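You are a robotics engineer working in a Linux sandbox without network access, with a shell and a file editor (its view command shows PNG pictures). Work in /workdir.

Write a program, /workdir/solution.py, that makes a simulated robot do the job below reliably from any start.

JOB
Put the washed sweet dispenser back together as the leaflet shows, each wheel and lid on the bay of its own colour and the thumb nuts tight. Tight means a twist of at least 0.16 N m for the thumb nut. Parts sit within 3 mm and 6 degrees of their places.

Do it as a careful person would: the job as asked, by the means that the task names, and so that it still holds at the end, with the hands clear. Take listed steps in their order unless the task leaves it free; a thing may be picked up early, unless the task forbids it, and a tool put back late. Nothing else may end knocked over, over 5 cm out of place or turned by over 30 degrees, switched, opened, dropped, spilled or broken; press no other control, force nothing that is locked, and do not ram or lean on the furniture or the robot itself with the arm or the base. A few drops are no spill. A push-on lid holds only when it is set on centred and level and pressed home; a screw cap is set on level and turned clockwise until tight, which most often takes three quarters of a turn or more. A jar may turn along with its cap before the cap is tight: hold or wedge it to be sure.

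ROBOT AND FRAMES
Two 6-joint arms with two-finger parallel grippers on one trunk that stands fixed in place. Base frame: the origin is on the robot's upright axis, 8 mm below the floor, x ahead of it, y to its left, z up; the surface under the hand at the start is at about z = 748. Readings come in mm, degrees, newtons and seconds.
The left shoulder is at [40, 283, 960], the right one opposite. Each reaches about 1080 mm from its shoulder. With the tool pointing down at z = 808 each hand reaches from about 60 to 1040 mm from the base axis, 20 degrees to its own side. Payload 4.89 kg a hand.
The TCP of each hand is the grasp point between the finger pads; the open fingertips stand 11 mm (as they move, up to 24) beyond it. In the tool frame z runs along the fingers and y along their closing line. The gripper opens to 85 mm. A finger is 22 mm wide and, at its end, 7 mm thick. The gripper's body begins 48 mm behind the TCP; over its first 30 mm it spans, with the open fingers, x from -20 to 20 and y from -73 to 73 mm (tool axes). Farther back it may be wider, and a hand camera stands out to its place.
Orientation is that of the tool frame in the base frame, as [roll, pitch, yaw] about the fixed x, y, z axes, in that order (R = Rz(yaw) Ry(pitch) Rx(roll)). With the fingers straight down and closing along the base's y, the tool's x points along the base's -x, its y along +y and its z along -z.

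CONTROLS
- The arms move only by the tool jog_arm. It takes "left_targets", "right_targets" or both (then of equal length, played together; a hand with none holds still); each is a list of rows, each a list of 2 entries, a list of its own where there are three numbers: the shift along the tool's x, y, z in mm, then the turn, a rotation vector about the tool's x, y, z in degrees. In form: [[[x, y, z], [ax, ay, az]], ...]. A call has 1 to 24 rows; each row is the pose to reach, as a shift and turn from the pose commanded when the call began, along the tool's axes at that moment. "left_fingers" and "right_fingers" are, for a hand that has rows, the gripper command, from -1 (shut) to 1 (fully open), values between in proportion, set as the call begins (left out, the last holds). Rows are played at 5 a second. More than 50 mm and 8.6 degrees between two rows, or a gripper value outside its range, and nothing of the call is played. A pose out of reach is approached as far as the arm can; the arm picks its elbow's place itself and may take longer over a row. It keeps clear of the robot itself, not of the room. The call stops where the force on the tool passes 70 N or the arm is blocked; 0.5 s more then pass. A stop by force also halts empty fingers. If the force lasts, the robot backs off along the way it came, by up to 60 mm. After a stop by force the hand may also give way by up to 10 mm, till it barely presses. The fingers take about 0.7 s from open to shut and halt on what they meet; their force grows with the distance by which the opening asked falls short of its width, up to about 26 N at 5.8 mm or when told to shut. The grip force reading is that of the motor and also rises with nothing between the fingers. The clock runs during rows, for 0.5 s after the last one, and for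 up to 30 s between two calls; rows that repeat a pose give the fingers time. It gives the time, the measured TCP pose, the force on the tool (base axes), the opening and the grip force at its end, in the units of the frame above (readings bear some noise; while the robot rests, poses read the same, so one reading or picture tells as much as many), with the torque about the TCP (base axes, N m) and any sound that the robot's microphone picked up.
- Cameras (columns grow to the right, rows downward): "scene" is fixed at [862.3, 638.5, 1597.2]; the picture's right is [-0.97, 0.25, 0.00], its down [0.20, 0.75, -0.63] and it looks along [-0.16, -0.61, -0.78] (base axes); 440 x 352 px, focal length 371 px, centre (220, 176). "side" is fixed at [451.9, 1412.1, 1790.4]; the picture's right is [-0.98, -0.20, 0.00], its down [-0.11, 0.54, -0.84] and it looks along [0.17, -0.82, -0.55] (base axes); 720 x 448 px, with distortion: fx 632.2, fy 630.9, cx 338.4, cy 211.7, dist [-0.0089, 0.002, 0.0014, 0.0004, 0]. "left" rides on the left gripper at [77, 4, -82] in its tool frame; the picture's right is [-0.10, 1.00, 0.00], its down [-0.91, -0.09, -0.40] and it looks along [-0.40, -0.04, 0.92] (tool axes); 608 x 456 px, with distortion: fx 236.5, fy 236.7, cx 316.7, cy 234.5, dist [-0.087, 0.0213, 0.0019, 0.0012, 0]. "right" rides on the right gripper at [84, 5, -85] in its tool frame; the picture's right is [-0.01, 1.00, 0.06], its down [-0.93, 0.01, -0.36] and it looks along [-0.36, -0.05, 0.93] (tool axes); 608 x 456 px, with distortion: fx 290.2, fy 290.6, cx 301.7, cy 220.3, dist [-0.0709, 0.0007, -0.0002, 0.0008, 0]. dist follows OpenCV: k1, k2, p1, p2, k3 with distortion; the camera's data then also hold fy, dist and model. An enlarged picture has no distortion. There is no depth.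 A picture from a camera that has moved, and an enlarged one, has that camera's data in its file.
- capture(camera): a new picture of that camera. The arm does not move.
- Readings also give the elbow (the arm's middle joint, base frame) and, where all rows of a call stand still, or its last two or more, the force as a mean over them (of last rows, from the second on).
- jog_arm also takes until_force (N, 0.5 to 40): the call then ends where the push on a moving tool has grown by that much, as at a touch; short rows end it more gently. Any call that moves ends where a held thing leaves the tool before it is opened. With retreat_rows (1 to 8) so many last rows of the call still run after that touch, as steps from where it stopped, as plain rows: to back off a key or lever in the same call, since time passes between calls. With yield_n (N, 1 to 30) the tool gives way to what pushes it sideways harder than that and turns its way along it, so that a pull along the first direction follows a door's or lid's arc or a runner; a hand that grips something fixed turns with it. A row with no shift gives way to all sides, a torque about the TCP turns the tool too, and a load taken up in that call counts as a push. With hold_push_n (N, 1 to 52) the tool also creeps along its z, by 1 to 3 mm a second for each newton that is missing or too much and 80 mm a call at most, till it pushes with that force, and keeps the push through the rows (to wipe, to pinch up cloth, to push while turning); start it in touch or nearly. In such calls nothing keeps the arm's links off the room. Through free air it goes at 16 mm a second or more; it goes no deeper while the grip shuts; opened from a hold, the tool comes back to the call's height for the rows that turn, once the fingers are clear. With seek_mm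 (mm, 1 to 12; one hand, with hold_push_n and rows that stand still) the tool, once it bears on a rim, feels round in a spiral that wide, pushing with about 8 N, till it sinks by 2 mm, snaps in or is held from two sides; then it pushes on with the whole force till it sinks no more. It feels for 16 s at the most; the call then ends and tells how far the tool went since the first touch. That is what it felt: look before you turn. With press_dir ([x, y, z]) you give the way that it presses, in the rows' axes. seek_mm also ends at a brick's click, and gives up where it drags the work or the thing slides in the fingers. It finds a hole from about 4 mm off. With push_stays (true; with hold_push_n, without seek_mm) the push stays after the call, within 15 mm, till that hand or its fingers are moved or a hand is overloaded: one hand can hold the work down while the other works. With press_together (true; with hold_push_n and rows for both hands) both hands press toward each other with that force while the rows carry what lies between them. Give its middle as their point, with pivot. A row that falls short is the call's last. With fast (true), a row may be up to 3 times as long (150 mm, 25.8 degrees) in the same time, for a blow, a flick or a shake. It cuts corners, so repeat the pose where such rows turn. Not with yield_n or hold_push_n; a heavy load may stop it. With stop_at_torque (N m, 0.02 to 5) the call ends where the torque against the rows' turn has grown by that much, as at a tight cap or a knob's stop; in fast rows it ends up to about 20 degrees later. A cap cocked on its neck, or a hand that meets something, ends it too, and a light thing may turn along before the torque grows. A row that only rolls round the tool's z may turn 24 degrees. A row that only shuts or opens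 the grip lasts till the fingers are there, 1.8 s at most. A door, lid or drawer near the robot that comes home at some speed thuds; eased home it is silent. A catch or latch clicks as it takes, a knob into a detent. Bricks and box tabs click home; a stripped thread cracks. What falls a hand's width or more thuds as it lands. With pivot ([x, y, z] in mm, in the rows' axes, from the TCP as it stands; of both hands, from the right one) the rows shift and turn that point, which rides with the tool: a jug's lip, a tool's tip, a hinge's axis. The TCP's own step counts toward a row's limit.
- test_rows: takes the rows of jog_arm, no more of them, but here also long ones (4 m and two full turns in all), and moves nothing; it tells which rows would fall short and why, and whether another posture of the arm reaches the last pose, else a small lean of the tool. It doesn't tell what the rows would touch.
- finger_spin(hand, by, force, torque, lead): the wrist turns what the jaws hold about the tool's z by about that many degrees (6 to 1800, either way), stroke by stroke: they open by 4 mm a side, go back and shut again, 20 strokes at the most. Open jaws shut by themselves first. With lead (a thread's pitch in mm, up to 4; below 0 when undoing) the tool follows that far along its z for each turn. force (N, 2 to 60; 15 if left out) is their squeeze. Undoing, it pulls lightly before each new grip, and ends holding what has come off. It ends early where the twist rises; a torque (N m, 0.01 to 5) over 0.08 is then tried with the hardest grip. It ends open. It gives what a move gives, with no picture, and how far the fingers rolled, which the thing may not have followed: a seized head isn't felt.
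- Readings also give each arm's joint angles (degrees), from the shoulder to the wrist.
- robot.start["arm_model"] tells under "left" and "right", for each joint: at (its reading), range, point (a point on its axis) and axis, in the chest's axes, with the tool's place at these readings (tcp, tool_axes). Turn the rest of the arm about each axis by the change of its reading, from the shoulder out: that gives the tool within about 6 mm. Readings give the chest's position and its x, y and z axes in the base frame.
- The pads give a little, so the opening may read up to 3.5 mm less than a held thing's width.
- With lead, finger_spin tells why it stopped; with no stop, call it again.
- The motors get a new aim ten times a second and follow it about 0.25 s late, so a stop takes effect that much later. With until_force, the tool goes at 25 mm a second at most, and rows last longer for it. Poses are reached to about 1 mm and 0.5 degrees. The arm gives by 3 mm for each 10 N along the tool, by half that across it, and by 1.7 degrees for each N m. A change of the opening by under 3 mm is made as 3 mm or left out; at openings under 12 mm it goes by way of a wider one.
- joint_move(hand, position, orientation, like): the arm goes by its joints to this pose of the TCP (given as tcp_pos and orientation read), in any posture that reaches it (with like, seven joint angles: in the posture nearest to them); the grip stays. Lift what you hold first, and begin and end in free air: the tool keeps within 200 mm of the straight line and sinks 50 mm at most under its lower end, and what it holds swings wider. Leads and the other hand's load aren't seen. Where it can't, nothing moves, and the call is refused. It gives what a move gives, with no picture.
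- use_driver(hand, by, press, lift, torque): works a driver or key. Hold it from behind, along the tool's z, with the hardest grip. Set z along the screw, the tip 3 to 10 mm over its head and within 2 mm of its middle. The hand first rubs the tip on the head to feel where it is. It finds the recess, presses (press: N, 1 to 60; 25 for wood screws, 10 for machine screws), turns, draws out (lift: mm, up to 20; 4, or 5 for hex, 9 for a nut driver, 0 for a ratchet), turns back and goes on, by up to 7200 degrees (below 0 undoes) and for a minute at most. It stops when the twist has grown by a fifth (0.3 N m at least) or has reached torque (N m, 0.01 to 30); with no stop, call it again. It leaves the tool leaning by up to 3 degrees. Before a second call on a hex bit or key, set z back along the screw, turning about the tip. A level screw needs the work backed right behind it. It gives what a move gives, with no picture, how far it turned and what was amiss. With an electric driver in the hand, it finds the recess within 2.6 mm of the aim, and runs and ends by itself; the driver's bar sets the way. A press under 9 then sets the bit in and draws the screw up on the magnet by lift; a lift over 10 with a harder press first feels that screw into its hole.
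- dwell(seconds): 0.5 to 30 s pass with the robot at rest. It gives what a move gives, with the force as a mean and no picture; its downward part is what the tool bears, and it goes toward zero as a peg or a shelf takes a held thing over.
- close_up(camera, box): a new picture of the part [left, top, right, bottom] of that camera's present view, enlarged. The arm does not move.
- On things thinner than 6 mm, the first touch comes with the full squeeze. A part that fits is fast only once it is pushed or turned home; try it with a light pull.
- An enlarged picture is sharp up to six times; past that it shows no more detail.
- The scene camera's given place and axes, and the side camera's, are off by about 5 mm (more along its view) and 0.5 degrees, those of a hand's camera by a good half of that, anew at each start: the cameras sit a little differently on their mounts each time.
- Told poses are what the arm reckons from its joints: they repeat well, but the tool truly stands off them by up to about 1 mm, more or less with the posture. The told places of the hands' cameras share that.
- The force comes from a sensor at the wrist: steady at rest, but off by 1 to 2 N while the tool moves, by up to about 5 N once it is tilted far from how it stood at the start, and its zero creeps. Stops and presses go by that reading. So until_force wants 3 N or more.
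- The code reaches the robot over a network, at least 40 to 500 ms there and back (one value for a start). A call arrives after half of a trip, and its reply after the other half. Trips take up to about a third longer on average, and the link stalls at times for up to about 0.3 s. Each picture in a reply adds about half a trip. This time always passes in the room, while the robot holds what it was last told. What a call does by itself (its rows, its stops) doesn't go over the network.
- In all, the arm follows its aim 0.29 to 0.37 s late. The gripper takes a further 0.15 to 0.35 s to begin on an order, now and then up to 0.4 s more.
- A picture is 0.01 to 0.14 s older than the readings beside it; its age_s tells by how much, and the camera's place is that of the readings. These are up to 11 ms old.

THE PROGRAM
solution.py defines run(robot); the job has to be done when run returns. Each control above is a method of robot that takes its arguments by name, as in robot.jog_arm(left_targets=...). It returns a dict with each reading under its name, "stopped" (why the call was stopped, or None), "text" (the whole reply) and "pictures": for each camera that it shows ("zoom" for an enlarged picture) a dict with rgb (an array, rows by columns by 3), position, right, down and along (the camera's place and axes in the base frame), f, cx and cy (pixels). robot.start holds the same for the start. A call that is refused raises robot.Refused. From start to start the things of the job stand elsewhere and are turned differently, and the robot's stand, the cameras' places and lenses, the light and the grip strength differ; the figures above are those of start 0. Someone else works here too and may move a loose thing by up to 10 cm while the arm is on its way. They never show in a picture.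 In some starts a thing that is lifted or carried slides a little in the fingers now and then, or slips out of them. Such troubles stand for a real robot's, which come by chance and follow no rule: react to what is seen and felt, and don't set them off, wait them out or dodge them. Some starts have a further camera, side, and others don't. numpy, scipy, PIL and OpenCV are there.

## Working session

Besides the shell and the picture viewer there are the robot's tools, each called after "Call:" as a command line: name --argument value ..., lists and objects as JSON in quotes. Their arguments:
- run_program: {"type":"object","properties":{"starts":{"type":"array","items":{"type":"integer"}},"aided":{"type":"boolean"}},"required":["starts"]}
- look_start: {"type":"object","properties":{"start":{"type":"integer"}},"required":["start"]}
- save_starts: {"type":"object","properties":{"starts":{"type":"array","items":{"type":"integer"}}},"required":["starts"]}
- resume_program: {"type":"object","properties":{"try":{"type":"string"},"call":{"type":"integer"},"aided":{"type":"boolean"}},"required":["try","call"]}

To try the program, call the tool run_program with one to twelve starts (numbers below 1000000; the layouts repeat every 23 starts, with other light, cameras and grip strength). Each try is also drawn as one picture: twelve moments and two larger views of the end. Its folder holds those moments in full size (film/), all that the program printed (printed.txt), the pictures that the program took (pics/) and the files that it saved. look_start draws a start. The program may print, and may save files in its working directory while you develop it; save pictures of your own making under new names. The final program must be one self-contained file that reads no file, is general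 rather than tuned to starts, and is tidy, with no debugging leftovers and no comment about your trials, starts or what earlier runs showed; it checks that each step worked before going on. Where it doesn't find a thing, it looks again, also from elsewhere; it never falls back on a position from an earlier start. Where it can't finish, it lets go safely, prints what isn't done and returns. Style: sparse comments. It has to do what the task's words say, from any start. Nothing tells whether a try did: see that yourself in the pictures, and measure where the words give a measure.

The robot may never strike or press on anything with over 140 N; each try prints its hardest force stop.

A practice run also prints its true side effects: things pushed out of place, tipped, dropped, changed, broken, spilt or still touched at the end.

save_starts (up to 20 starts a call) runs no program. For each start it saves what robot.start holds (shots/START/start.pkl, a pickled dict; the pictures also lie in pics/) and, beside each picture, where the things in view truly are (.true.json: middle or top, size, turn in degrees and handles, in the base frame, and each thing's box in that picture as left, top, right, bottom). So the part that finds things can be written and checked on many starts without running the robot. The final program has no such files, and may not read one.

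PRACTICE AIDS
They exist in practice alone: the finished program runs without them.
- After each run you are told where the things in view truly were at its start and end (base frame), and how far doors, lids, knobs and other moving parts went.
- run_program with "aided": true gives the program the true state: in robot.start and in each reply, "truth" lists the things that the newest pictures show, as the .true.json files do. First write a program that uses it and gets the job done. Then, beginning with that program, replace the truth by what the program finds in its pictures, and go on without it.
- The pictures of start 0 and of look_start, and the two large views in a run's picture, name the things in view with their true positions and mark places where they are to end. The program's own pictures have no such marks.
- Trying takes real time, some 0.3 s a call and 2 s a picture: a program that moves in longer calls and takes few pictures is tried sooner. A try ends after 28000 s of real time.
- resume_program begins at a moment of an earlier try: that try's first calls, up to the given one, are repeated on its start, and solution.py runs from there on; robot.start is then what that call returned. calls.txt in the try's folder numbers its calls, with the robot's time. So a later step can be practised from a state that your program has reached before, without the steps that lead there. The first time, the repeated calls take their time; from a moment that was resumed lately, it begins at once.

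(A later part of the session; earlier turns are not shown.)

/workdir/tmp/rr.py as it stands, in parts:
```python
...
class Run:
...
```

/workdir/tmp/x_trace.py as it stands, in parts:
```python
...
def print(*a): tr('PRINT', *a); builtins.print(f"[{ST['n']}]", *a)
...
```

```bash
cd /workdir && grep -v "  seen\|TW" runs/030_start169/trace.txt | cut -c1-220 | head -75; grep "STROKES" -B6 runs/030_start161/trace.txt runs/030_start175/trace.txt | cut -c1-150
```

```text
[50 120s] SURVEY 18 Frame(origin=array([764.1, -72.9, 735.5]), yaw=np.float64(338.10935747361646), scale=np.float64(0.9055732580737952)) leaflet 1.10 c0.78 c0.77 w0.93 w0.92 c0.73 w0.92 s0.79 h0.56 l0.92 l0.92 s0.73 h0.5
[50 120s] MOVE cup None [ 635.  -177.4  735.5] -> (0, [795.0, 3.0, 744.0]) right grip [ -2.3   0.8  41.8 160.  -12. ] cost 1
[51 151s]    jog_arm r [ 633.4 -177.5  876.1] F [ 1.  -0.3 -0.1] w 59.1 
[52 152s]    jog_arm r [ 632.9 -176.5  877.5] F [ 0.9 -0.7 -0.6] w 59.1 
[54 158s]    jog_arm r [ 632.6 -176.4  802.2] F [ 0.2 -0.5  0.6] w 59.1 
[56 161s]    jog_arm r [ 632.4 -179.6  777.5] F [ 0.4 -0.2  0.1] w 59.1 
[57 163s]    jog_arm r [ 632.5 -179.6  777.8] F [-0.2 -0.7  0. ] w 42.9 
[60 170s]    jog_arm r [792.5   4.7 878.9] F [ 0.8  0.2 -0.7] w 15.6 stopped in row 10 (right hand): the held thing left the tool; the commanded pose is now the measured one
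[60 170s] PRINT Setback: the right arm was stopped: stopped in row 10 (right hand): the held thing left the tool; the commanded pose is now the measured one.
[76 195s]   EXAM [1106.5  200.7  735.5] {'cup'} []
[82 226s]   EXAM [ 835.3 -448.3  735.5] {'cup'} []
[84 232s]   EXAM [662.9 -29.3 735.5] {'cup'} []
[86 235s]   EXAM [659.2  36.2 735.5] {'cup'} []
[88 240s]   EXAM [ 793.3 -402.2  735.5] {'cup'} []
[133 353s]   EXAM [749.9 327.  751.8] {'cup'} []
[140 373s]   EXAM [727.5 299.2 735.5] {'cup'} []
[140 373s]   EXAM [1232.1  121.9  735.5] {'cup'} []
[140 373s]   EXAM [1078.9 -426.3  735.5] {'cup'} []
[142 378s]   EXAM [658.4 -36.9 735.5] {'cup'} []
[142 378s]   EXAM [1064.9 -510.5  735.5] {'cup'} []
[177 468s]   EXAM [756.7 315.9 751.8] {'cup'} []
[177 468s]   EXAM [1113.3  203.8  735.5] {'cup'} []
[177 468s]   EXAM [1236.9  146.5  735.5] {'cup'} []
[183 477s]   EXAM [758.  291.6 735.5] {'cup'} []
[191 499s]   EXAM [ 569.2 -122.1  735.5] {'cup'} []
[191 499s] SURVEY 17 Frame(origin=array([764.1, -72.9, 735.5]), yaw=np.float64(338.10935747361646), scale=np.float64(0.9055732580737952)) leaflet 1.10 h0.65 s0.83 w0.94 c0.75 w0.93 h0.61 c0.73 w0.90 s0.77 l0.94 h0.56 l0.
[191 499s] MOVE cup None [ 694.  -338.4  735.5] -> (0, [795.0, 3.0, 744.0]) right grip [ -2.1   1.2  41.8 150.  -12. ] cost 1
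[192 507s]    jog_arm r [ 669.1 -278.4  881.1] F [ 0.8  0.2 -0.4] w 58.8 
[193 511s]    jog_arm r [ 691.9 -338.   877.9] F [ 0.6 -0.5 -0.3] w 58.8 
[195 516s]    jog_arm r [ 691.5 -337.8  802.6] F [ 0.9 -0.1  0.8] w 58.8 
[197 519s]    jog_arm r [ 693.4 -339.8  777.2] F [ 1.1 -0.8  0.6] w 58.8 
[198 522s]    jog_arm r [ 693.4 -339.8  777.4] F [ 1.  -0.6  0.6] w 42.3 
[202 529s]   in hand cup 0.68 [-0.7  0.   0.1] [0.  0.2 0. ] 
[206 537s]    jog_arm r [792.4   4.5 822.8] F [ 0.9 -0.6 -0.6] w 42.0 stopped in row 7 (right hand): the force on the tool changed by as much as was asked; the commanded pose now lies on the row's line, as far along as t
[207 539s]    jog_arm r [791.5   4.5 807.4] F [ 1.1 -0.9  1.3] w 42.0 stopped in row 5 (right hand): the force on the tool changed by as much as was asked; the commanded pose now lies on the row's line, as far along as t
[208 541s]    jog_arm r [791.8   4.9 807.3] F [ 0.7 -0.5  2. ] w 42.0 stopped in row 3 (right hand): the force on the tool changed by as much as was asked; the commanded pose now lies on the row's line, as far along as t
[209 544s]    jog_arm r [791.4   4.4 877. ] F [ 1.1 -0.5 -1.3] w 42.0 
[210 544s]   in hand cup 0.57 [ 0.8  0.  -1.2] [-0.   2.2 -0. ] 
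[214 553s]    jog_arm r [792.5   4.4 807.5] F [ 1.1 -0.8  1. ] w 42.0 stopped in row 9 (right hand): the force on the tool changed by as much as was asked; the commanded pose now lies on the row's line, as far along as t
[215 555s]    jog_arm r [792.8   4.9 807.4] F [ 0.5 -1.1  2.5] w 42.0 stopped in row 3 (right hand): the force on the tool changed by as much as was asked; the commanded pose now lies on the row's line, as far along as t
[216 558s]    jog_arm r [792.2   3.8 875.7] F [ 1.  -0.4 -1.3] w 42.0 
[217 558s]   in hand cup 0.52 [ 0.4 -0.  -0.3] [0.  0.2 0. ] 
[221 567s]    jog_arm r [790.9   5.1 807.5] F [ 0.5 -0.4  1.5] w 42.0 stopped in row 9 (right hand): the force on the tool changed by as much as was asked; the commanded pose now lies on the row's line, as far along as t
[222 569s]    jog_arm r [790.7   5.  807.5] F [ 0.5 -0.8  1.4] w 42.0 stopped in row 3 (right hand): the force on the tool changed by as much as was asked; the commanded pose now lies on the row's line, as far along as t
[223 572s]    jog_arm r [790.1   5.  875.7] F [ 0.4 -0.8 -0.4] w 42.0 
[224 572s]   in hand cup 0.54 [ 0.3 -0.  -0.2] [0.  0.1 0. ] 
[228 581s]    jog_arm r [793.4   3.7 807.4] F [ 0.1 -0.6  1.5] w 42.0 stopped in row 9 (right hand): the force on the tool changed by as much as was asked; the commanded pose now lies on the row's line, as far along as t
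[229 583s]    jog_arm r [793.5   3.5 807.4] F [ 0.8 -0.9  1.7] w 42.0 stopped in row 3 (right hand): the force on the tool changed by as much as was asked; the commanded pose now lies on the row's line, as far along as t
[230 586s]    jog_arm r [793.1   2.8 875.4] F [ 0.4 -0.1 -1.3] w 42.0 
[231 586s]   in hand cup 0.51 [-1.   0.   0.9] [-0.  -0.2 -0. ] 
[235 595s]    jog_arm r [791.2   5.4 807.7] F [ 1.3 -0.2  2.3] w 42.0 stopped in row 9 (right hand): the force on the tool changed by as much as was asked; the commanded pose now lies on the row's line, as far along as t
[236 597s]    jog_arm r [791.5   6.2 807. ] F [ 0.2 -0.4  0.8] w 42.0 stopped in row 3 (right hand): the force on the tool changed by as much as was asked; the commanded pose now lies on the row's line, as far along as t
[237 600s]    jog_arm r [791.1   4.9 876.7] F [ 0.3 -0.4 -0.9] w 42.0 
[238 600s]   in hand cup 0.54 [ 0.7  0.  -0.5] [-0.   0.1 -0. ] 
[242 609s]    jog_arm r [791.6   2.8 807. ] F [ 0.8 -0.6  0.1] w 42.0 stopped in row 9 (right hand): the force on the tool changed by as much as was asked; the commanded pose now lies on the row's line, as far along as t
[243 611s]    jog_arm r [791.8   3.  807. ] F [ 0.3 -0.6  1.4] w 42.0 stopped in row 3 (right hand): the force on the tool changed by as much as was asked; the commanded pose now lies on the row's line, as far along as t
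[244 615s]    jog_arm r [791.2   2.9 875.4] F [ 1.  -0.6 -1.4] w 42.0 
[244 615s] PRINT Setback: the cup did not go into its place.
[245 615s]   in hand cup 0.54 [ 0.1  0.  -0.6] [-0.   0.1 -0. ] 
[247 618s]   in hand cup 0.53 [-0.5 -0.   0.9] [0. 0. 0.] 
[251 628s]    jog_arm r [ 618.2 -170.6  776.6] F [ 0.4 -0.5 -0.1] w 42.0 stopped in row 11 (right hand): the force on the tool changed by as much as was asked; the commanded pose now lies on the row's line, as far along 
[251 628s]   down cup [-0.1 -0.3  0.2]
[252 630s]    jog_arm r [ 618.1 -170.6  776.6] F [ 0.3 -0.4  0.1] w 51.6 
[269 657s]   EXAM [1223.8  106.4  735.5] {'cup'} []
[275 685s]   EXAM [ 723.7 -422.1  735.5] {'cup'} []
[277 689s]   EXAM [657.6 -38.1 735.5] {'cup'} []
[279 694s]   EXAM [ 836.7 -361.6  735.5] {'cup'} []
[281 699s]   EXAM [ 564.6 -341.8  735.5] {'cup'} []
[326 812s]   EXAM [748.3 336.4 751.8] {'cup'} []
[333 832s]   EXAM [717.3 301.7 735.5] {'cup'} []
[333 832s]   EXAM [1232.1  121.9  735.5] {'cup'} []
[335 836s]   EXAM [659.3 -37.6 735.5] {'cup'} []
[335 836s]   EXAM [1078.9 -426.3  735.5] {'cup'} []
[337 840s]   EXAM [651.7  36.7 735.5] {'cup'} []
[344 859s]   EXAM [752.6 339.2 751.8] {'cup'} []
runs/030_start161/trace.txt-[491 1293s]    TW r -150 0.04 [ 0.6 -0.7  0.4] 40.0 
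runs/030_start161/trace.txt-[492 1295s]    TW r -150 0.03 [ 0.7 -0.4  0.2] 29.4 
runs/030_start161/trace.txt-[493 1296s]    TW r -150 0.02 [ 1.  -0.3  0.4] 29.4 
runs/030_start161/trace.txt-[494 1297s]    TW r 178 -0.21 [ 0.6 -1.6  0.7] 29.4 stopped in row 6 (right hand): the torque grew by the amount
runs/030_start161/trace.txt-[495 1298s]    TW r 176 0.26 [ 0.4 -0.7  0.5] 29.4 
runs/030_start161/trace.txt-[496 1300s]    TW r 173 0.31 [5.5 1.1 0. ] 29.4 
runs/030_start161/trace.txt:[496 1300s] STROKES (True, np.float64(7.5))
--
runs/030_start161/trace.txt-[602 1580s]    TW l -141 -0.02 [-0.6  0.8  1. ] 31.7 
runs/030_start161/trace.txt-[603 1581s]    TW l -141 -0.02 [-1.6  1.4  0.5] 31.7 
runs/030_start161/trace.txt-[604 1584s]    TW l 150 -0.1 [-0.4  0.8  0.5] 29.1 stopped in row 10 (left hand): the torque grew by the amount
runs/030_start161/trace.txt-[605 1585s]    TW l 148 0.23 [2.1 2.  0.7] 29.1 
runs/030_start161/trace.txt-[606 1586s]    TW l 144 0.3 [1.6 0.8 2. ] 29.1 
runs/030_start161/trace.txt-[607 1587s]    TW l 141 0.35 [4.7 3.7 2.1] 29.1 
runs/030_start161/trace.txt:[607 1587s] STROKES (True, np.float64(7.083333333332689))
--
runs/030_start175/trace.txt-[594 1754s]    TW l 117 -0.15 [-0.4 -1.1 -0.6] 30.0 stopped in row 9 (left hand): the torque grew by the amount 
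runs/030_start175/trace.txt-[595 1755s]    TW l 115 0.2 [ 0.5 -1.6 -0.5] 30.0 
runs/030_start175/trace.txt-[596 1757s]    TW l 111 0.24 [-0.8 -1.2 -0.8] 30.0 
runs/030_start175/trace.txt-[597 1759s]    TW l 109 0.26 [-1.3 -1.1 -3.1] 30.0 
runs/030_start175/trace.txt-[598 1760s]    TW l 106 0.3 [-2.3 -0.4 -4.6] 30.0 
runs/030_start175/trace.txt-[599 1761s]    TW l 102 0.31 [-1.9 -1.  -3.9] 30.0 
runs/030_start175/trace.txt:[599 1761s] STROKES (True, np.float64(7.5))
```

View /workdir/runs/030_start169/film.png

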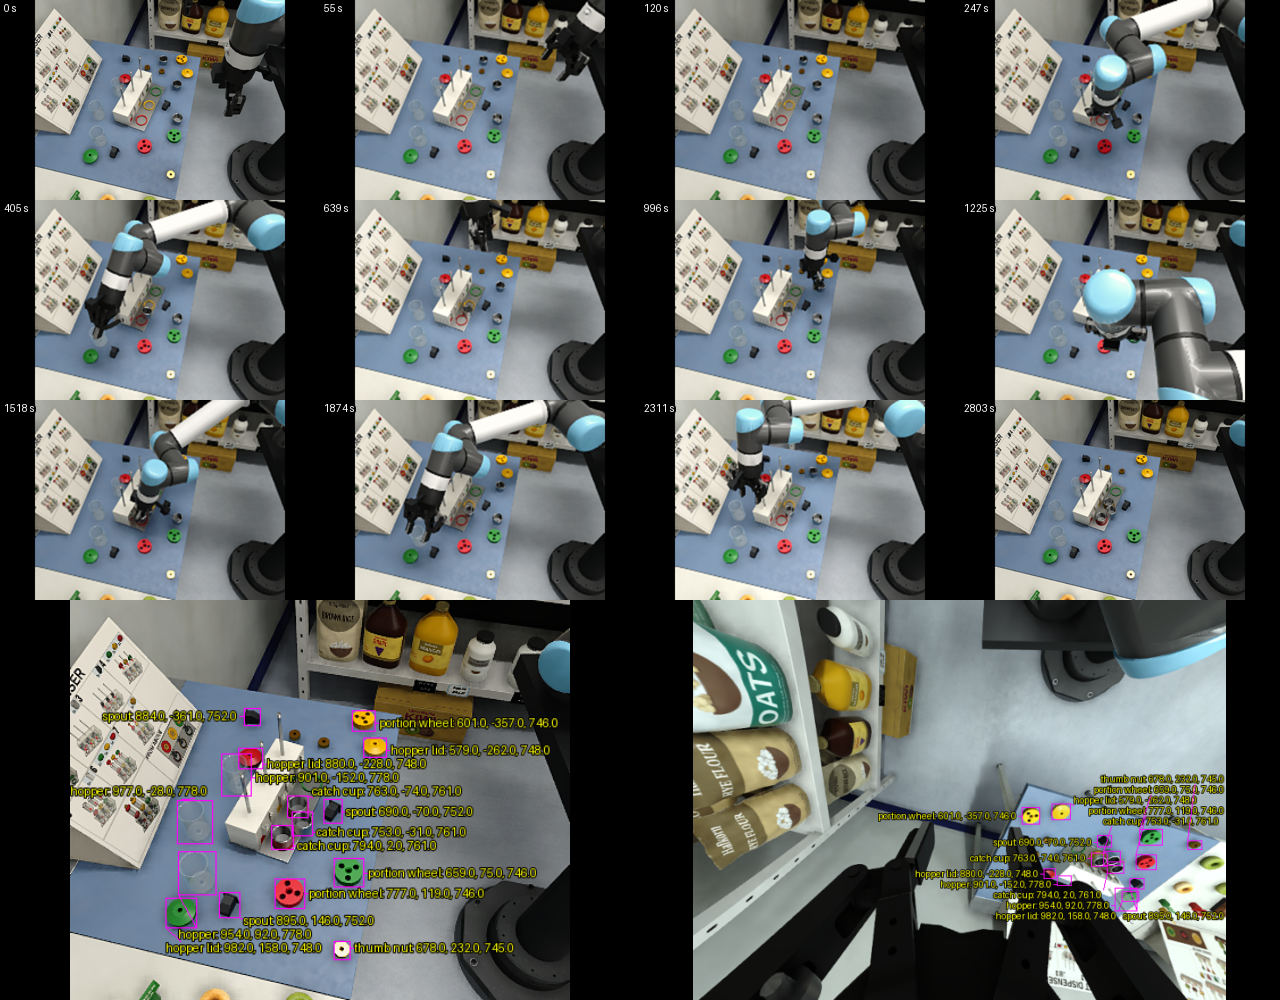

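```bash
cd /workdir && cat src/c_space.py src/d_arm.py
```

```text
# ---------------------------------------------------------------- arm and room models

UPPER_ARM, FOREARM, WRIST_OFFSET, WRIST_LINK, TOOL_LENGTH = 425.0, 392.0, 134.0, 100.0, 242.0
PAD_SLACK = 5.0  # the pads may come this much nearer to things than the rest of the hand
TIGHT, ROOMY, FAR, ARMS_APART = 6.0, 14.0, 40.0, 68.0


def fingertip(width):
    """How far the pads reach beyond the TCP."""
    return float(np.interp(width, [0, 20, 30, 47, 60, 73, 85], [24.5, 24.6, 24.2, 22.3, 19.7, 16.0, 11.0]))


def beads(start, end, radius, count, xs=(0.0,)):
    line = np.linspace(start, end, count)
    return np.concatenate([np.c_[line + [x, 0, 0], np.full(count, radius)] for x in xs])


class ArmModel:
    """Kinematics of one arm, and its shape as spheres (x, y, z, radius)."""

    def __init__(self, side, shoulder, camera_middle):
        self.sign = 1.0 if side == "right" else -1.0
        self.shoulder, self.caution = shoulder, 0.0
        ring = np.c_[28 * level(np.arange(0, 360, 30.0))[:, :2], np.full(12, -105.0), np.full(12, 11.0)]
        self.body = np.concatenate([
            ring, beads([0, 0, -138], [0, 0, -262], 42, 6),
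            beads([0, -16, -58], [0, 16, -58], 10, 4, (-10, 10)), beads([0, -31, -82], [0, 31, -82], 12, 5, (-9, 9)),
            beads([-51, -9, -88], [-51, 9, -88], 7, 3), beads([-46, 0, -98], [-46, 0, -112], 16, 2),
            beads([45, 0, -121], [65, 0, -112], 10, 3), beads(camera_middle - [0, 9, 0], camera_middle + [0, 9, 0], 19, 3)])

    @staticmethod
    def fingers(width, opening, slack=PAD_SLACK):
        """Spheres in the tool frame for fingers that move between width and opening."""
        tip, half = fingertip(width), opening / 2
        knuckle = fingertip(opening) - 50
        finger = np.concatenate([
            beads([0, half + 3.5, tip - 3.5], [0, half + 3.5, tip - 34], 3.5 - slack, 5, (-7.5, 0, 7.5)),
            beads([0, half + 7, tip - 13], [0, half + 7, tip - 44], 7 - slack, 5),
            beads([0, half + 20, knuckle], [0, 52 + opening / 7, knuckle - 48], 9, 6, (-6, 6)),
            beads([0, half + 8, knuckle + 3], [0, 14, -80], 7, 5, (-12, 12))])
        return np.concatenate([finger, finger * [1, -1, 1, 1]])

    def hand(self, width, opening):
        return np.concatenate([self.body, self.fingers(width, opening)])

    def solve(self, poses):
        """For each pose: its leeway to the joints' limits, the swing, elbow and roll angles, the links' spheres."""
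        axes = tool_axes(poses)
        x, z = axes[..., 0], axes[..., 2]
        wrist = poses[:, :3] - TOOL_LENGTH * z - self.shoulder
        span = np.hypot(wrist[:, 0], wrist[:, 1])
        swing = heading_of(wrist) - self.sign * np.degrees(np.arcsin(np.minimum(WRIST_OFFSET / span, 1)))
        out = level(swing)
        inward = self.sign * np.cross(UP, out)
        link = unit(self.sign * np.cross(z, inward))
        knuckle = wrist - WRIST_LINK * link
        far, high = (knuckle * out).sum(1), knuckle[:, 2]
        cosine = (far ** 2 + high ** 2 - UPPER_ARM ** 2 - FOREARM ** 2) / (2 * UPPER_ARM * FOREARM)
        bend = np.arccos(cosine.clip(-1, 1))
        lift = np.arctan2(far, high) - np.arctan2(FOREARM * np.sin(bend), UPPER_ARM + FOREARM * np.cos(bend))
        roll = np.degrees(np.arctan2((np.cross(x, link) * z).sum(1), -(link * x).sum(1)))
        elbow = UPPER_ARM * (out * np.sin(lift)[:, None] + UP * np.cos(lift)[:, None])
        bend, lift = np.degrees(bend), np.degrees(lift)
        stretch = UPPER_ARM + FOREARM - np.hypot(far, high)
        leeway = 4 * np.min([stretch, 147 - bend, 173 - abs(roll), lift + 34, 100 - abs(swing), far - 150,
                             92 - 100 * abs((z * inward).sum(1))], 0)
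        near = knuckle - 127 * inward
        segments = [(138 * inward + 0.3 * elbow, 138 * inward + elbow, 62, 7), (elbow + 140 * inward, elbow + 25 * inward, 62, 3),
                    (elbow + 7 * inward, near, 67, 14), (near, knuckle, 46, 6), (knuckle, wrist, 46, 5)]
        segments += [(cap, cap, 54, 1) for cap in (near - 22 * inward, knuckle - 22 * link, wrist - 22 * z)]
        spheres = [np.c_[a + (b - a) * t + self.shoulder, np.full(len(poses), radius + self.caution)]
                   for a, b, radius, count in segments for t in np.linspace(0, 1, count)]
        return leeway, swing, bend, roll, np.stack(spheres, 1)

    def unwound(self, pose):
        """The pose with the heading that the wrist reaches without passing its stop."""
        swing = self.solve(pose[None])[1][0]
        return np.r_[pose[:3], swing + (pose[3] - swing) % 360, pose[4]]

    def winding(self, point, headings):
        swing = self.solve(np.r_[point, 0, 0][None])[1][0]
        return swing + (headings - swing) % 360

    @staticmethod
    def placed(poses, spheres):
        centres = poses[:, None, :3] + spheres[:, :3] @ tool_axes(poses).transpose(0, 2, 1)
        return np.concatenate([centres, np.broadcast_to(spheres[:, 3:], centres.shape[:2] + (1,))], -1)


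class Obstacles:
    """A floor, shapes given by their distance functions, and the other arm's spheres."""

    def __init__(self, floor):
        self.floor, self.shapes, self.balls = floor, [], None

    def post(self, top, radius):
        def distance(points):
            x, y, z = np.moveaxis(points - np.float32(top), -1, 0)
            return np.sqrt(np.maximum(np.sqrt(x * x + y * y) - float(radius), 0) ** 2 + np.maximum(z, 0) ** 2)

        self.shapes.append(distance)

    def box(self, frame, low, high, lie=UPRIGHT):
        axes = np.float32(turned(frame.yaw) @ lie.as_matrix())
        low, high = frame.scale * np.array(low), frame.scale * np.array(high)
        middle, half = np.float32(frame.origin + axes @ (low + high) / 2), np.float32((high - low) / 2)

        def distance(points):
            out = np.maximum(abs((points - middle) @ axes) - half, 0)
            return np.sqrt(np.einsum("...i,...i", out, out))

        self.shapes.append(distance)

    def gaps(self, spheres):
        """Clearance of each set of spheres (rows) from each obstacle (columns), up to FAR."""
        spheres = spheres.astype(np.float32)
        centres, radii = spheres[..., :3], spheres[..., 3]
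        middles = centres.mean(1)
        bounds = (np.linalg.norm(centres - middles[:, None], axis=-1) + radii).max(1)
        gaps = np.full((len(spheres), len(self.shapes) + 2), FAR)
        gaps[:, 0] = (centres[..., 2] - self.floor - radii).min(1)
        for column, distance in enumerate(self.shapes, 2):
            near = distance(middles) < bounds + FAR
            if near.any():
                away = distance(centres[near])
                gaps[near, column] = (away - radii[near] - 9 * (away == 0)).min(1)
        big = spheres[:, spheres[0, :, 3] > 15]
        if self.balls is not None and big.size:
            apart = np.linalg.norm(big[:, :, None, :3] - self.balls[:, :3].astype(np.float32), axis=-1)
            gaps[:, 1] = (apart - big[:, :, None, 3] - self.balls[:, 3]).min((1, 2))
        return gaps


def survey_poses(model, obstacles, poses, hand):
    """Clearances of poses from the floor, each obstacle, the arm itself and the end of its reach; the elbow and roll angles."""
    leeway, _, bend, roll, links = model.solve(poses)
    gaps = np.full((len(poses), len(obstacles.shapes) + 4), -99.0)
    ok = leeway > -20
    if ok.any():
        held, links = model.placed(poses[ok], hand), links[ok]
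        big = held[:, (hand[:, 3] > 15) & (hand[:, 2] > -150)]
        own = np.linalg.norm(big[:, :, None, :3] - links[:, None, :24, :3], axis=-1) - big[:, :, None, 3] - links[:, None, :24, 3]
        gaps[ok] = np.c_[np.minimum(obstacles.gaps(links), obstacles.gaps(held)), own.min((1, 2)) + 6, leeway[ok]]
    return gaps, bend, roll


def pose_costs(model, obstacles, poses, hand, rise=0.0, least=TIGHT):
    """How awkward each pose is, with a straight rise above it; inf where it can't be taken."""
    cost = np.zeros(len(poses))
    for height in {0.0, rise}:
        alive = np.isfinite(cost)
        if alive.any():
            gaps, bend, roll = survey_poses(model, obstacles, raised(poses[alive], height), hand)
            more = ((np.maximum(least + 12 - gaps, 0) ** 2).sum(1) / 40 + np.maximum(32 - bend, 0) ** 2 / 90
                    + np.maximum(abs(roll) - 150, 0) / 20)
            cost[alive] += np.where(gaps.min(1) >= least, more, np.inf)
    return cost


def pose_gap(a, b):
    """Roughly how far the hand's parts travel between two poses."""
    d = a - b
    return np.linalg.norm(d[..., :3], axis=-1) + 2.5 * np.hypot(d[..., 3], d[..., 4])


class Router:
    """Finds a free way between two poses, as legs: each a row of poses with their clearances."""

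    def __init__(self, model, obstacles, hand, start, goal):
        self.model, self.obstacles, self.hand = model, obstacles, hand
        self.ends = [model.unwound(start), model.unwound(goal)]
        self.end_gaps = survey_poses(model, obstacles, np.array(self.ends), hand)[0]

    def probe(self, a, b):
        """The leg from a to b, and how many of its poses are free; near its ends the way may be as narrow as they are."""
        poses = np.linspace(a, b, int(pose_gap(a, b) / 8) + 2)
        gaps = survey_poses(self.model, self.obstacles, poses, self.hand)[0]
        needed = np.minimum(*(gap + 0.12 * pose_gap(poses, end)[:, None] for end, gap in zip(self.ends, self.end_gaps)))
        free = (gaps >= np.minimum(needed, ROOMY) - 1).all(1)
        return (poses, gaps[:, 1:].min(1)), np.argmin(np.r_[free, False])

    def shortest(self, stops):
        nodes = np.array(self.ends + stops)
        lengths = pose_gap(nodes[:, None], nodes[None]) + 15
        queue, done = [(0.0, 0.0, 0, 0)], {}
        while queue and 1 not in done:
            _, so_far, node, before = heapq.heappop(queue)
            if node not in done:
                leg, free = self.probe(nodes[before], nodes[node])
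                if free == len(leg[0]):
                    done[node] = done[before] + [leg] if node else []
                    for other in set(range(len(nodes))) - set(done):
                        total = so_far + lengths[node, other]
                        heapq.heappush(queue, (total + lengths[other, 1], total, other, node))
        return done.get(1)

    def explore(self, rng, allowed):
        """Stops along a way, from two random trees that grow toward each other."""
        start, goal = self.ends
        trees = [[[start]], [[goal]]]
        heights = min(start[2], goal[2]), max(start[2], goal[2], self.obstacles.floor + 300) + 40
        for turn in range(500):
            spread = np.array([60, 60, 0, 20, 5]) * (1 + turn / 200)
            target = start + np.clip(rng.uniform(-0.3, 1.3), 0, 1) * (goal - start) + spread * rng.normal(size=5)
            target[2], target[4] = rng.uniform(*heights), target[4] * min(rng.uniform(0, 2), 1)
            for second, tree in enumerate(trees[::(-1) ** turn] if allowed(target) or turn > 250 else ()):
                branch = min(tree, key=lambda branch: pose_gap(branch[-1], target))
                (poses, _), free = self.probe(branch[-1], target)
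                if free < min(5, len(poses)):
                    break
                target = poses[-1 if free == len(poses) else free - 3]
                tree.append(branch + [target])
                if second and free == len(poses):
                    way = np.array(trees[0][-1] + trees[1][-1][-2::-1])
                    return list(way[1:-1]) + list((way[1:] + way[:-1]) / 2)
        return []

    def route(self, rng, allowed):
        if (self.end_gaps[1, 1:] < 0).any():
            raise Trouble("there is no room for the arm")
        stops = [raised(end, up) + back * np.r_[unit(self.model.shoulder[:2] - end[:2]), 0, 0, 0] for end in self.ends
                 for up, back in ((50, 0), (120, 0), (220, 0), (70, 50), (160, 90), (260, 160))]
        stops += [np.r_[stop[:4], 15 * np.sign(stop[4])] for stop in stops if abs(stop[4]) > 28 and stop[2] > self.obstacles.floor + 200]
        stops = list(filter(allowed, stops))
        legs = self.shortest(stops)
        for _ in range(2):
            legs = legs or self.shortest(stops + self.explore(rng, allowed))
        if not legs:
            raise Trouble("there is no free way for the arm")
        return legs


# ---------------------------------------------------------------- moving an arm

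class Arm:
    def __init__(self, robot, side):
        self.robot, self.side = robot, side
        self.read(robot.start)
        picture = robot.start["pictures"][side]
        self.lens = {key: value for key, value in picture.items() if key != "rgb"}
        self.mount = {key: self.axes.T @ picture[key] for key in ("right", "down", "along")}
        self.eye = self.axes.T @ (picture["position"] - self.position)
        shoulder = robot.start["chest position"] + np.array(robot.start["arm_model"][side]["point"][0])
        self.model = ArmModel(side, shoulder, self.eye - 13.5 * self.mount["along"])
        self.slip, self.base = np.zeros(6), None
        self.grasp, self.held_width, self.clear_z = None, 0.0, USUAL_TABLE_Z + 345

    def read(self, reply):
        self.position, angles, self.force, self.torque, self.width = (
            np.array(reply[f"{self.side}_{name}"], float)[()]
            for name in ("tcp_pos", "orientation", "contact_force", "wrist_torque", "width"))
        self.axes = Rotation.from_euler("xyz", angles, degrees=True).as_matrix()
        tilt = np.degrees(np.arctan2(self.axes[2, 0], -self.axes[2, 2]))
        self.pose = np.r_[self.position, heading_of(self.axes[:, 1]) + 90, tilt]
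        mishaps = [words for words in ("out of reach", "leant on something") if words in reply.get("text", "")]
        self.stopped = reply.get("stopped") or ", ".join(mishaps)
        if "leant on something" in mishaps:
            print(f"The {self.side} arm has touched something and will keep farther off.")
            self.model.caution += 4
        if "left the tool" in self.stopped:
            self.grasp = None

    def hold(self, part):
        """Notes where the part sits in the tool frame."""
        self.grasp = replace(part, foot=(part.foot - self.position) @ self.axes, yaw=0.0,
                             lie=Rotation.from_matrix(self.axes.T @ part.axes))
        self.held_width = self.width

    def held(self):
        axes = self.axes @ self.grasp.axes
        yaw = heading_of(axes[:, 0])
        return replace(self.grasp, foot=self.position + self.axes @ self.grasp.foot, yaw=yaw,
                       lie=Rotation.from_matrix(turned(yaw).T @ axes))

    def shape(self):
        hand = self.model.hand(self.width, self.width)
        if self.grasp is None:
            return hand
        load = outline_points(self.grasp, self.base.scale)
        return np.concatenate([hand, np.c_[load, np.zeros(len(load))]])

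    def spheres(self, pose):
        return np.concatenate([self.model.solve(pose[None])[4][0], self.model.placed(pose[None], self.shape())[0]])

    def play(self, poses, opening=None, **options):
        """Runs through the poses; true if nothing stopped the arm."""
        if opening is not None:
            options[f"{self.side}_fingers"] = float(np.clip(opening / 42.5 - 1, -1, 1))
        for first in range(0, len(poses), 24):
            batch = np.array(poses[first:first + 24])
            shifts = (batch[:, :3] - self.position) @ self.axes
            turns = Rotation.from_matrix(self.axes.T @ tool_axes(batch)).as_rotvec(degrees=True)
            options[f"{self.side}_targets"] = np.stack([shifts, turns], 1).round(3).tolist()
            self.read(self.robot.jog_arm(**options))
            if self.stopped:
                return False
        return True

    def line(self, *goals, step=20.0, rest=0, **options):
        rows = [np.r_[self.position, goals[0][3] + wrap(self.pose[3] - goals[0][3]), self.pose[4]]]
        for goal in goals:
            way = goal - rows[-1]
            count = int(max(np.linalg.norm(way[:3]) / step, np.hypot(*way[3:]) / min(7.0, step / 3))) + 1
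            rows.extend(np.linspace(rows[-1], goal, count + 1)[1:])
        return self.play(rows[1:] + rows[-1:] * rest, **options)

    def rise(self):
        """Goes straight up to the height at which the last journey ended."""
        if self.clear_z - self.position[2] > 3:
            self.line(raised(self.pose, self.clear_z - self.position[2]), step=15)

    def settle(self, goal, within=0.3):
        for _ in range(3):
            if np.linalg.norm(self.position - goal[:3]) > within or np.hypot(*wrap(self.pose[3:] - goal[3:])) > within:
                self.line(goal, step=10.0, rest=2)

    def follow(self, legs, opening=None):
        """Travels a planned way, slowly at its corners and near things."""
        rows = []
        for poses, gaps in legs:
            length = max(np.linalg.norm((poses[-1] - poses[0])[:3]), 6 * np.hypot(*(poses[-1] - poses[0])[3:]), 1.0)
            done = 0.0
            while done < length:
                ahead = gaps[int(done / length * (len(gaps) - 1)):][:6]
                done += min(32.0, 10 + max(ahead.min(), 0), 20 + 0.6 * done, 14 + 0.5 * (length - done))
                rows.append(poses[0] + (poses[-1] - poses[0]) * min(done / length, 1))
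            rows.append(poses[-1])
        if not self.play(rows + rows[-1:], opening):
            raise Trouble(f"the {self.side} arm was stopped: {self.stopped}")

    def fingers(self, opening):
        self.play([self.pose] * 4, opening)
        for _ in range(4):
            before = self.width
            if abs(before - opening) < 2:
                break
            self.play([self.pose])
            if abs(self.width - before) < 0.5:
                break

    def view(self):
        """What the hand's camera would see from here."""
        axes = {key: self.axes @ axis for key, axis in self.mount.items()}
        return View(dict(self.lens, position=self.position + self.axes @ self.eye, **axes), self.slip)

    def zoom(self, point, radius):
        """An enlarged picture of the ball round a point."""
        view = self.view()
        half = self.lens["f"] * radius / ((point - view.origin) @ view.axes[:, 2])
        size = np.minimum(np.array([4 / 3, 1]) * max(half, 38), np.array(HAND_PICTURE) / 2)
        middle = np.clip(view.project(point), size, HAND_PICTURE - size)
        box = np.r_[middle - size, middle + size].round().astype(int).tolist()
        view = View(self.robot.close_up(camera=self.side, box=box)["pictures"]["zoom"], self.slip)
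        view.hidden = np.zeros(view.rgb.shape[:2], np.uint8)
        for *centre, size in self.model.placed(self.pose[None], self.model.fingers(self.width, self.width, 0))[0]:
            pixel = view.project(np.array(centre)).round().astype(int).tolist()
            cv2.circle(view.hidden, pixel, int(1.2 * (size + 1) / view.pixel_size(centre)), 1, -1)
        return view

    def aimed(self, point, distance, stances):
        """Poses at the given headings and tilts from which the camera sees the point past the fingers."""
        poses = np.c_[np.zeros((len(stances), 3)), stances]
        sight = unit(self.mount["along"] - 0.16 * self.mount["down"])
        axes = tool_axes(poses)
        poses[:, :3] = point - axes @ (self.eye + distance * sight)
        return poses, axes @ sight
```

```bash
cd /workdir/tmp && cat > t25.py <<'E'
from rr import *
R=Run('030_start169')
cs=[c for c in R.pics if 88<c<=101]
print(cs)
ims=[cv2.resize(cv2.imread(R.pics[c]),(426,320)) for c in cs[:6]]
cv2.imwrite('/workdir/a.png',np.vstack([np.hstack(ims[:3]),np.hstack(ims[3:6])]))
E
python3 t25.py 2>&1 | tail -3; cat ../src/b_views.py | sed -n 1,110p; cat fake.py | head -60; grep -h "left the tool" ../runs/*/trace.txt | grep -v PRINT | cut -c1-100 | wc -l
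```

```text
[90, 92, 94, 96, 98, 100]
# ---------------------------------------------------------------- pictures

class View:
    """A picture with its camera. slip is the camera's shift and turn against its told place."""

    def __init__(self, picture, slip=np.zeros(6), hidden=None):
        self.picture, self.hidden = picture, hidden
        self.rgb, self.grains = picture.get("rgb"), {}
        told = np.stack([picture[k] for k in ("right", "down", "along")], 1).astype(float)
        self.origin = np.asarray(picture["position"], float) + told @ slip[:3]
        self.axes = told @ Rotation.from_rotvec(slip[3:], degrees=True).as_matrix()

    @cached_property
    def smooth(self):
        return cv2.GaussianBlur(self.rgb.astype(np.float32), (0, 0), 0.7)

    def grain(self, blur):
        """At each pixel a vector at twice the edge's angle, of a length near 1 on any sharp edge."""
        blur = round(2 * blur) / 2
        if blur not in self.grains and blur:
            self.grains[blur] = cv2.GaussianBlur(self.grain(0), (0, 0), blur)
        elif blur not in self.grains:
            du, dv = cv2.Sobel(self.smooth, -1, 1, 0), cv2.Sobel(self.smooth, -1, 0, 1)
            power = (du * du + dv * dv).sum(-1)
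            shading = sum(cv2.GaussianBlur(slope, (0, 0), 2.5) ** 2 for slope in (du, dv)).sum(-1)
            weight = np.clip(2.2 - 2.8 * shading / (power + 1), 0, 1) / (power + 4 * np.median(power) + 100)
            self.grains[blur] = np.stack([du * du - dv * dv, 2 * du * dv], -1).sum(2) * weight[..., None]
        return self.grains[blur]

    def project(self, points):
        p = self.picture
        local = (points - self.origin) @ self.axes
        depth = np.maximum(local[..., 2], 0.4 * np.linalg.norm(local, axis=-1) + 1e-6)
        x, y = local[..., 0] / depth, local[..., 1] / depth
        if p.get("dist") is not None:
            k1, k2, p1, p2, k3 = p["dist"]
            r2 = x * x + y * y
            gain = 1 + r2 * (k1 + r2 * (k2 + r2 * k3))
            x, y = (x * gain + 2 * p1 * x * y + p2 * (r2 + 2 * x * x),
                    y * gain + 2 * p2 * x * y + p1 * (r2 + 2 * y * y))
        return np.stack([p["f"] * x + p["cx"], p.get("fy", p["f"]) * y + p["cy"]], -1)

    def shows(self, uv, margin=1):
        rows, cols = self.rgb.shape[:2]
        u, v = uv[..., 0], uv[..., 1]
        seen = (u >= margin) & (v >= margin) & (u < cols - 1 - margin) & (v < rows - 1 - margin)
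        if self.hidden is not None:
            seen &= self.hidden[v.astype(int).clip(0, rows - 1), u.astype(int).clip(0, cols - 1)] == 0
        return seen

    def sample(self, points):
        """Colours at a 2-D array of points, and where they are in view."""
        uv = self.project(points).astype(np.float32)
        rgb = cv2.remap(self.rgb, uv[..., 0], uv[..., 1], cv2.INTER_LINEAR, borderMode=cv2.BORDER_REPLICATE)
        return rgb.astype(np.float32), self.shows(uv)

    def hide(self, corners):
        """Marks what a convex body covers."""
        if ((corners - self.origin) @ self.axes[:, 2] > 0).all():
            hull = cv2.convexHull(self.project(corners).round().astype(np.int32))
            cv2.fillConvexPoly(self.hidden, hull, 1)
            cv2.polylines(self.hidden, [hull], True, 1, 4)

    def pixel_size(self, point):
        return np.linalg.norm(point - self.origin) / self.picture["f"]


def floor_points(frame, xs, ys, z=0.0):
    return frame.at(grid(xs, ys, [z])).reshape(len(xs), len(ys), 3)


def colourness(rgb):
    """How red, yellow and green each pixel is, from 0 to 1."""
    r, g, b = np.moveaxis(rgb, -1, 0)
    total = r + g + b + 50
    maps = (r - np.maximum(1.4 * g, b), np.minimum(r, 1.25 * g) - b - 2 * np.maximum(g - r, 0),
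            1.5 * (g - np.maximum(r, b)))
    return [np.clip(5 * m / total, 0, 1) for m in maps]


def band(reach, step, inner, outer):
    axis = np.arange(-round(reach / step), round(reach / step) + 1) * step
    r = np.hypot(*np.meshgrid(axis, axis))
    mask = ((r >= inner) & (r < outer)).astype(np.float32)
    return mask / mask.sum()


def peaks(score, reach, floor):
    crest = cv2.dilate(score, np.ones((2 * reach + 1, 2 * reach + 1), np.uint8))
    found = np.argwhere((score >= crest) & (score > floor))
    return sorted(map(tuple, found), key=lambda ij: -score[ij])


# ---------------------------------------------------------------- the room

def find_rings(view, table_z):
    """The best row of three coloured rings: its score, the dispenser's frame, the bays' colours."""
    xs, ys = np.arange(250, 1150, 2.0), np.arange(-850, 850, 2.0)
    rgb, seen = view.sample(floor_points(Frame(table_z * UP, 0.0), xs, ys, RING_TOP))
    kernel = band(40, 2, 19, 27) - 1.5 * band(40, 2, 0, 14) - band(40, 2, 31, 36)
    maps = [np.pad(np.sqrt(cv2.dilate(cv2.filter2D(m * seen, -1, kernel), None).clip(0)), 60)
            for m in colourness(rgb)]
    yaw, pitch = grid(np.arange(0, 360, 1.0), np.arange(76, 100, 1.5)).T
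    di, dj = np.round(level(yaw + 90)[:, :2].T * pitch / 2).astype(int)
    best = (0.0, None, None)
    for middle in range(3):
        left, right = (middle + 2) % 3, (middle + 1) % 3
        for i, j in peaks(maps[middle], 4, 0.2)[:40]:
            score = maps[middle][i, j] * maps[left][i + di, j + dj] * maps[right][i - di, j - dj]
            k = np.argmax(score - 1e-4 * abs(pitch - 87))
# kinematic stand-in for the robot: checks planning and call limits offline
from src import *
class Fake:
    class Refused(Exception): pass
    def __init__(s,start):
        s.start=pickle.load(open(f'/workdir/shots/{start}/start.pkl','rb')); s.r={k:v for k,v in s.start.items() if k!='pictures'}; s.t=0; s.calls=0
    def jog_arm(s,**kw):
        for side in ('left','right'):
            rows=kw.get(side+'_targets')
            if rows is None: continue
            assert len(rows)<=24
            p=np.array(s.r[side+'_tcp_pos']); R=Rotation.from_euler('xyz',s.r[side+'_orientation'],degrees=True)
            last=(np.zeros(3),Rotation.identity())
            for sh,rv in rows:
                q=Rotation.from_rotvec(rv,degrees=True)
                assert np.linalg.norm(sh-last[0])<=50 and np.degrees((last[1].inv()*q).magnitude())<=8.6,(sh,rv,last)
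                last=(np.array(sh),q)
            s.r[side+'_tcp_pos']=p+R.apply(last[0]); s.r[side+'_orientation']=(R*last[1]).as_euler('xyz',degrees=True)
            if side+'_fingers' in kw: s.r[side+'_width']=(kw[side+'_fingers']+1)*42.5 or getattr(s,'hold',0)
            s.t+=len(rows)/5+0.8; s.calls+=1
        return dict(s.r)
    def capture(s,camera): return s.start
    def close_up(s,camera,box):
        return dict(pictures=dict(zoom=dict(s.start['pictures'][camera])))
21
```

View /workdir/a.png

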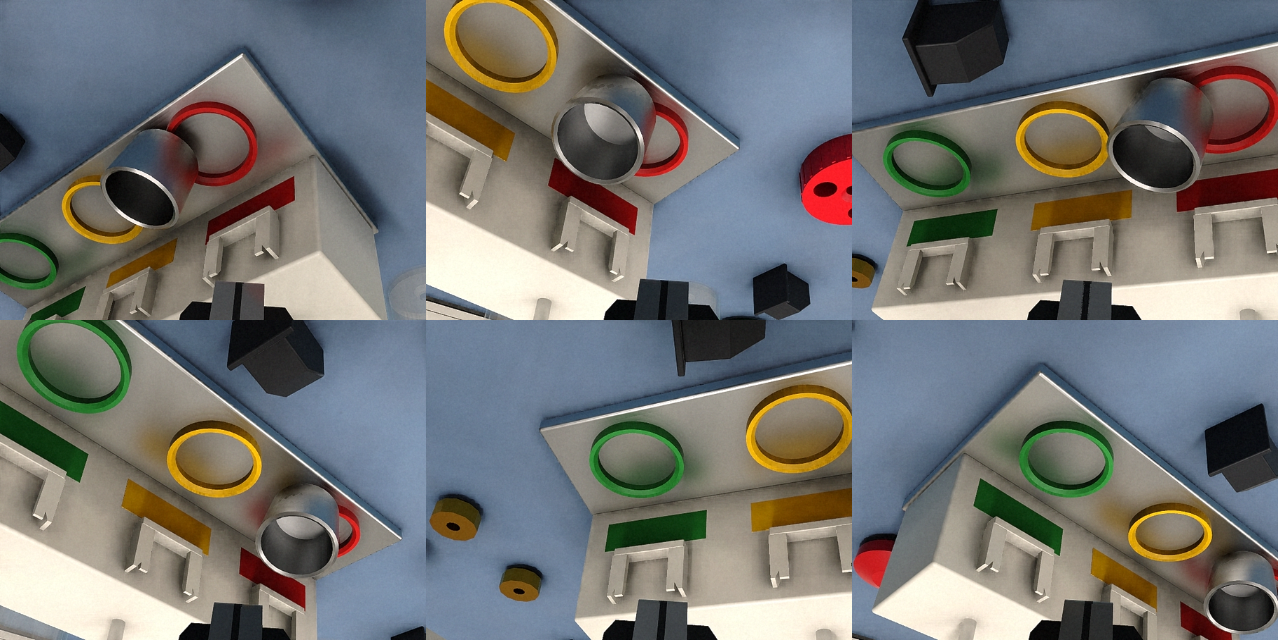

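```bash
cd /workdir/tmp && cat > t26.py <<'E'
import glob,re,numpy as np
for f in sorted(glob.glob('/workdir/runs/*/trace.txt')):
    base=None; mv=None; tg=None; n=0
    for l in open(f):
        m=re.search(r'SURVEY.*array\(\[([^\]]*)\]\), yaw=(?:np.float64\()?([-\d.]+)',l)
        if m: base=(np.array([float(x) for x in m[1].split(',')]),float(m[2]))
        if 'MOVE' in l: mv=l; n+=1
        if 'left the tool' in l and 'PRINT' not in l:
            p=np.array(re.search(r'\] +\w+ \w \[([^\]]*)\]',l)[1].split(),float); d=p-base[0]; a=np.radians(base[1])
            q=np.array(re.search(r'MOVE \w+ \w+ \[([^\]]*)\]',mv)[1].split(),float)
            print(f.split('/')[3],n,mv.split()[3],'local',np.round([d[0]*np.cos(a)+d[1]*np.sin(a),-d[0]*np.sin(a)+d[1]*np.cos(a),d[2]]),'from pick',np.round(np.hypot(*(p-q)[:2])),re.search(r'row \d+',l)[0])
E
python3 t26.py 2>&1 | tail -30
```

```text
014_start2 10 hopper local [134. 344. 158.] from pick 4.0 row 6
020_start1 14 hopper local [ 164. -235.  304.] from pick 1.0 row 6
020_start4 11 hopper local [108. 291. 184.] from pick 4.0 row 8
020_start5 13 wheel local [186. -66. 103.] from pick 6.0 row 7
020_start5 19 lid local [ -41. -281.  129.] from pick 2.0 row 8
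020_start5 22 nut local [ -99. -146.  126.] from pick 1.0 row 8
024_start1 8 wheel local [-53. 188. 123.] from pick 7.0 row 8
024_start4 17 nut local [ 161. -113.   92.] from pick 0.0 row 6
025_start120 4 cup local [ 176. -284.   92.] from pick 562.0 row 3
025_start120 13 hopper local [188.  11. 135.] from pick 1.0 row 5
025_start124 14 hopper local [-102.  299.  184.] from pick 1.0 row 8
026_start125 9 wheel local [ 33. 210. 125.] from pick 5.0 row 8
026_start132 13 lid local [ 56. 287.  98.] from pick 1.0 row 6
026_start134 8 wheel local [-134. -231.   96.] from pick 4.0 row 6
029_start138 1 cup local [ -0. -90. 140.] from pick 391.0 row 20
029_start155 4 spout local [-12. -16. 137.] from pick 108.0 row 4
029_start155 5 spout local [ -72. -134.  158.] from pick 68.0 row 6
029_start155 10 wheel local [-96.  78. 117.] from pick 8.0 row 8
029_start155 21 nut local [-145. -185.   79.] from pick 0.0 row 5
030_start169 1 cup local [ -3.  83. 143.] from pick 241.0 row 10
030_start175 17 nut local [-115. -244.   95.] from pick 1.0 row 6
```

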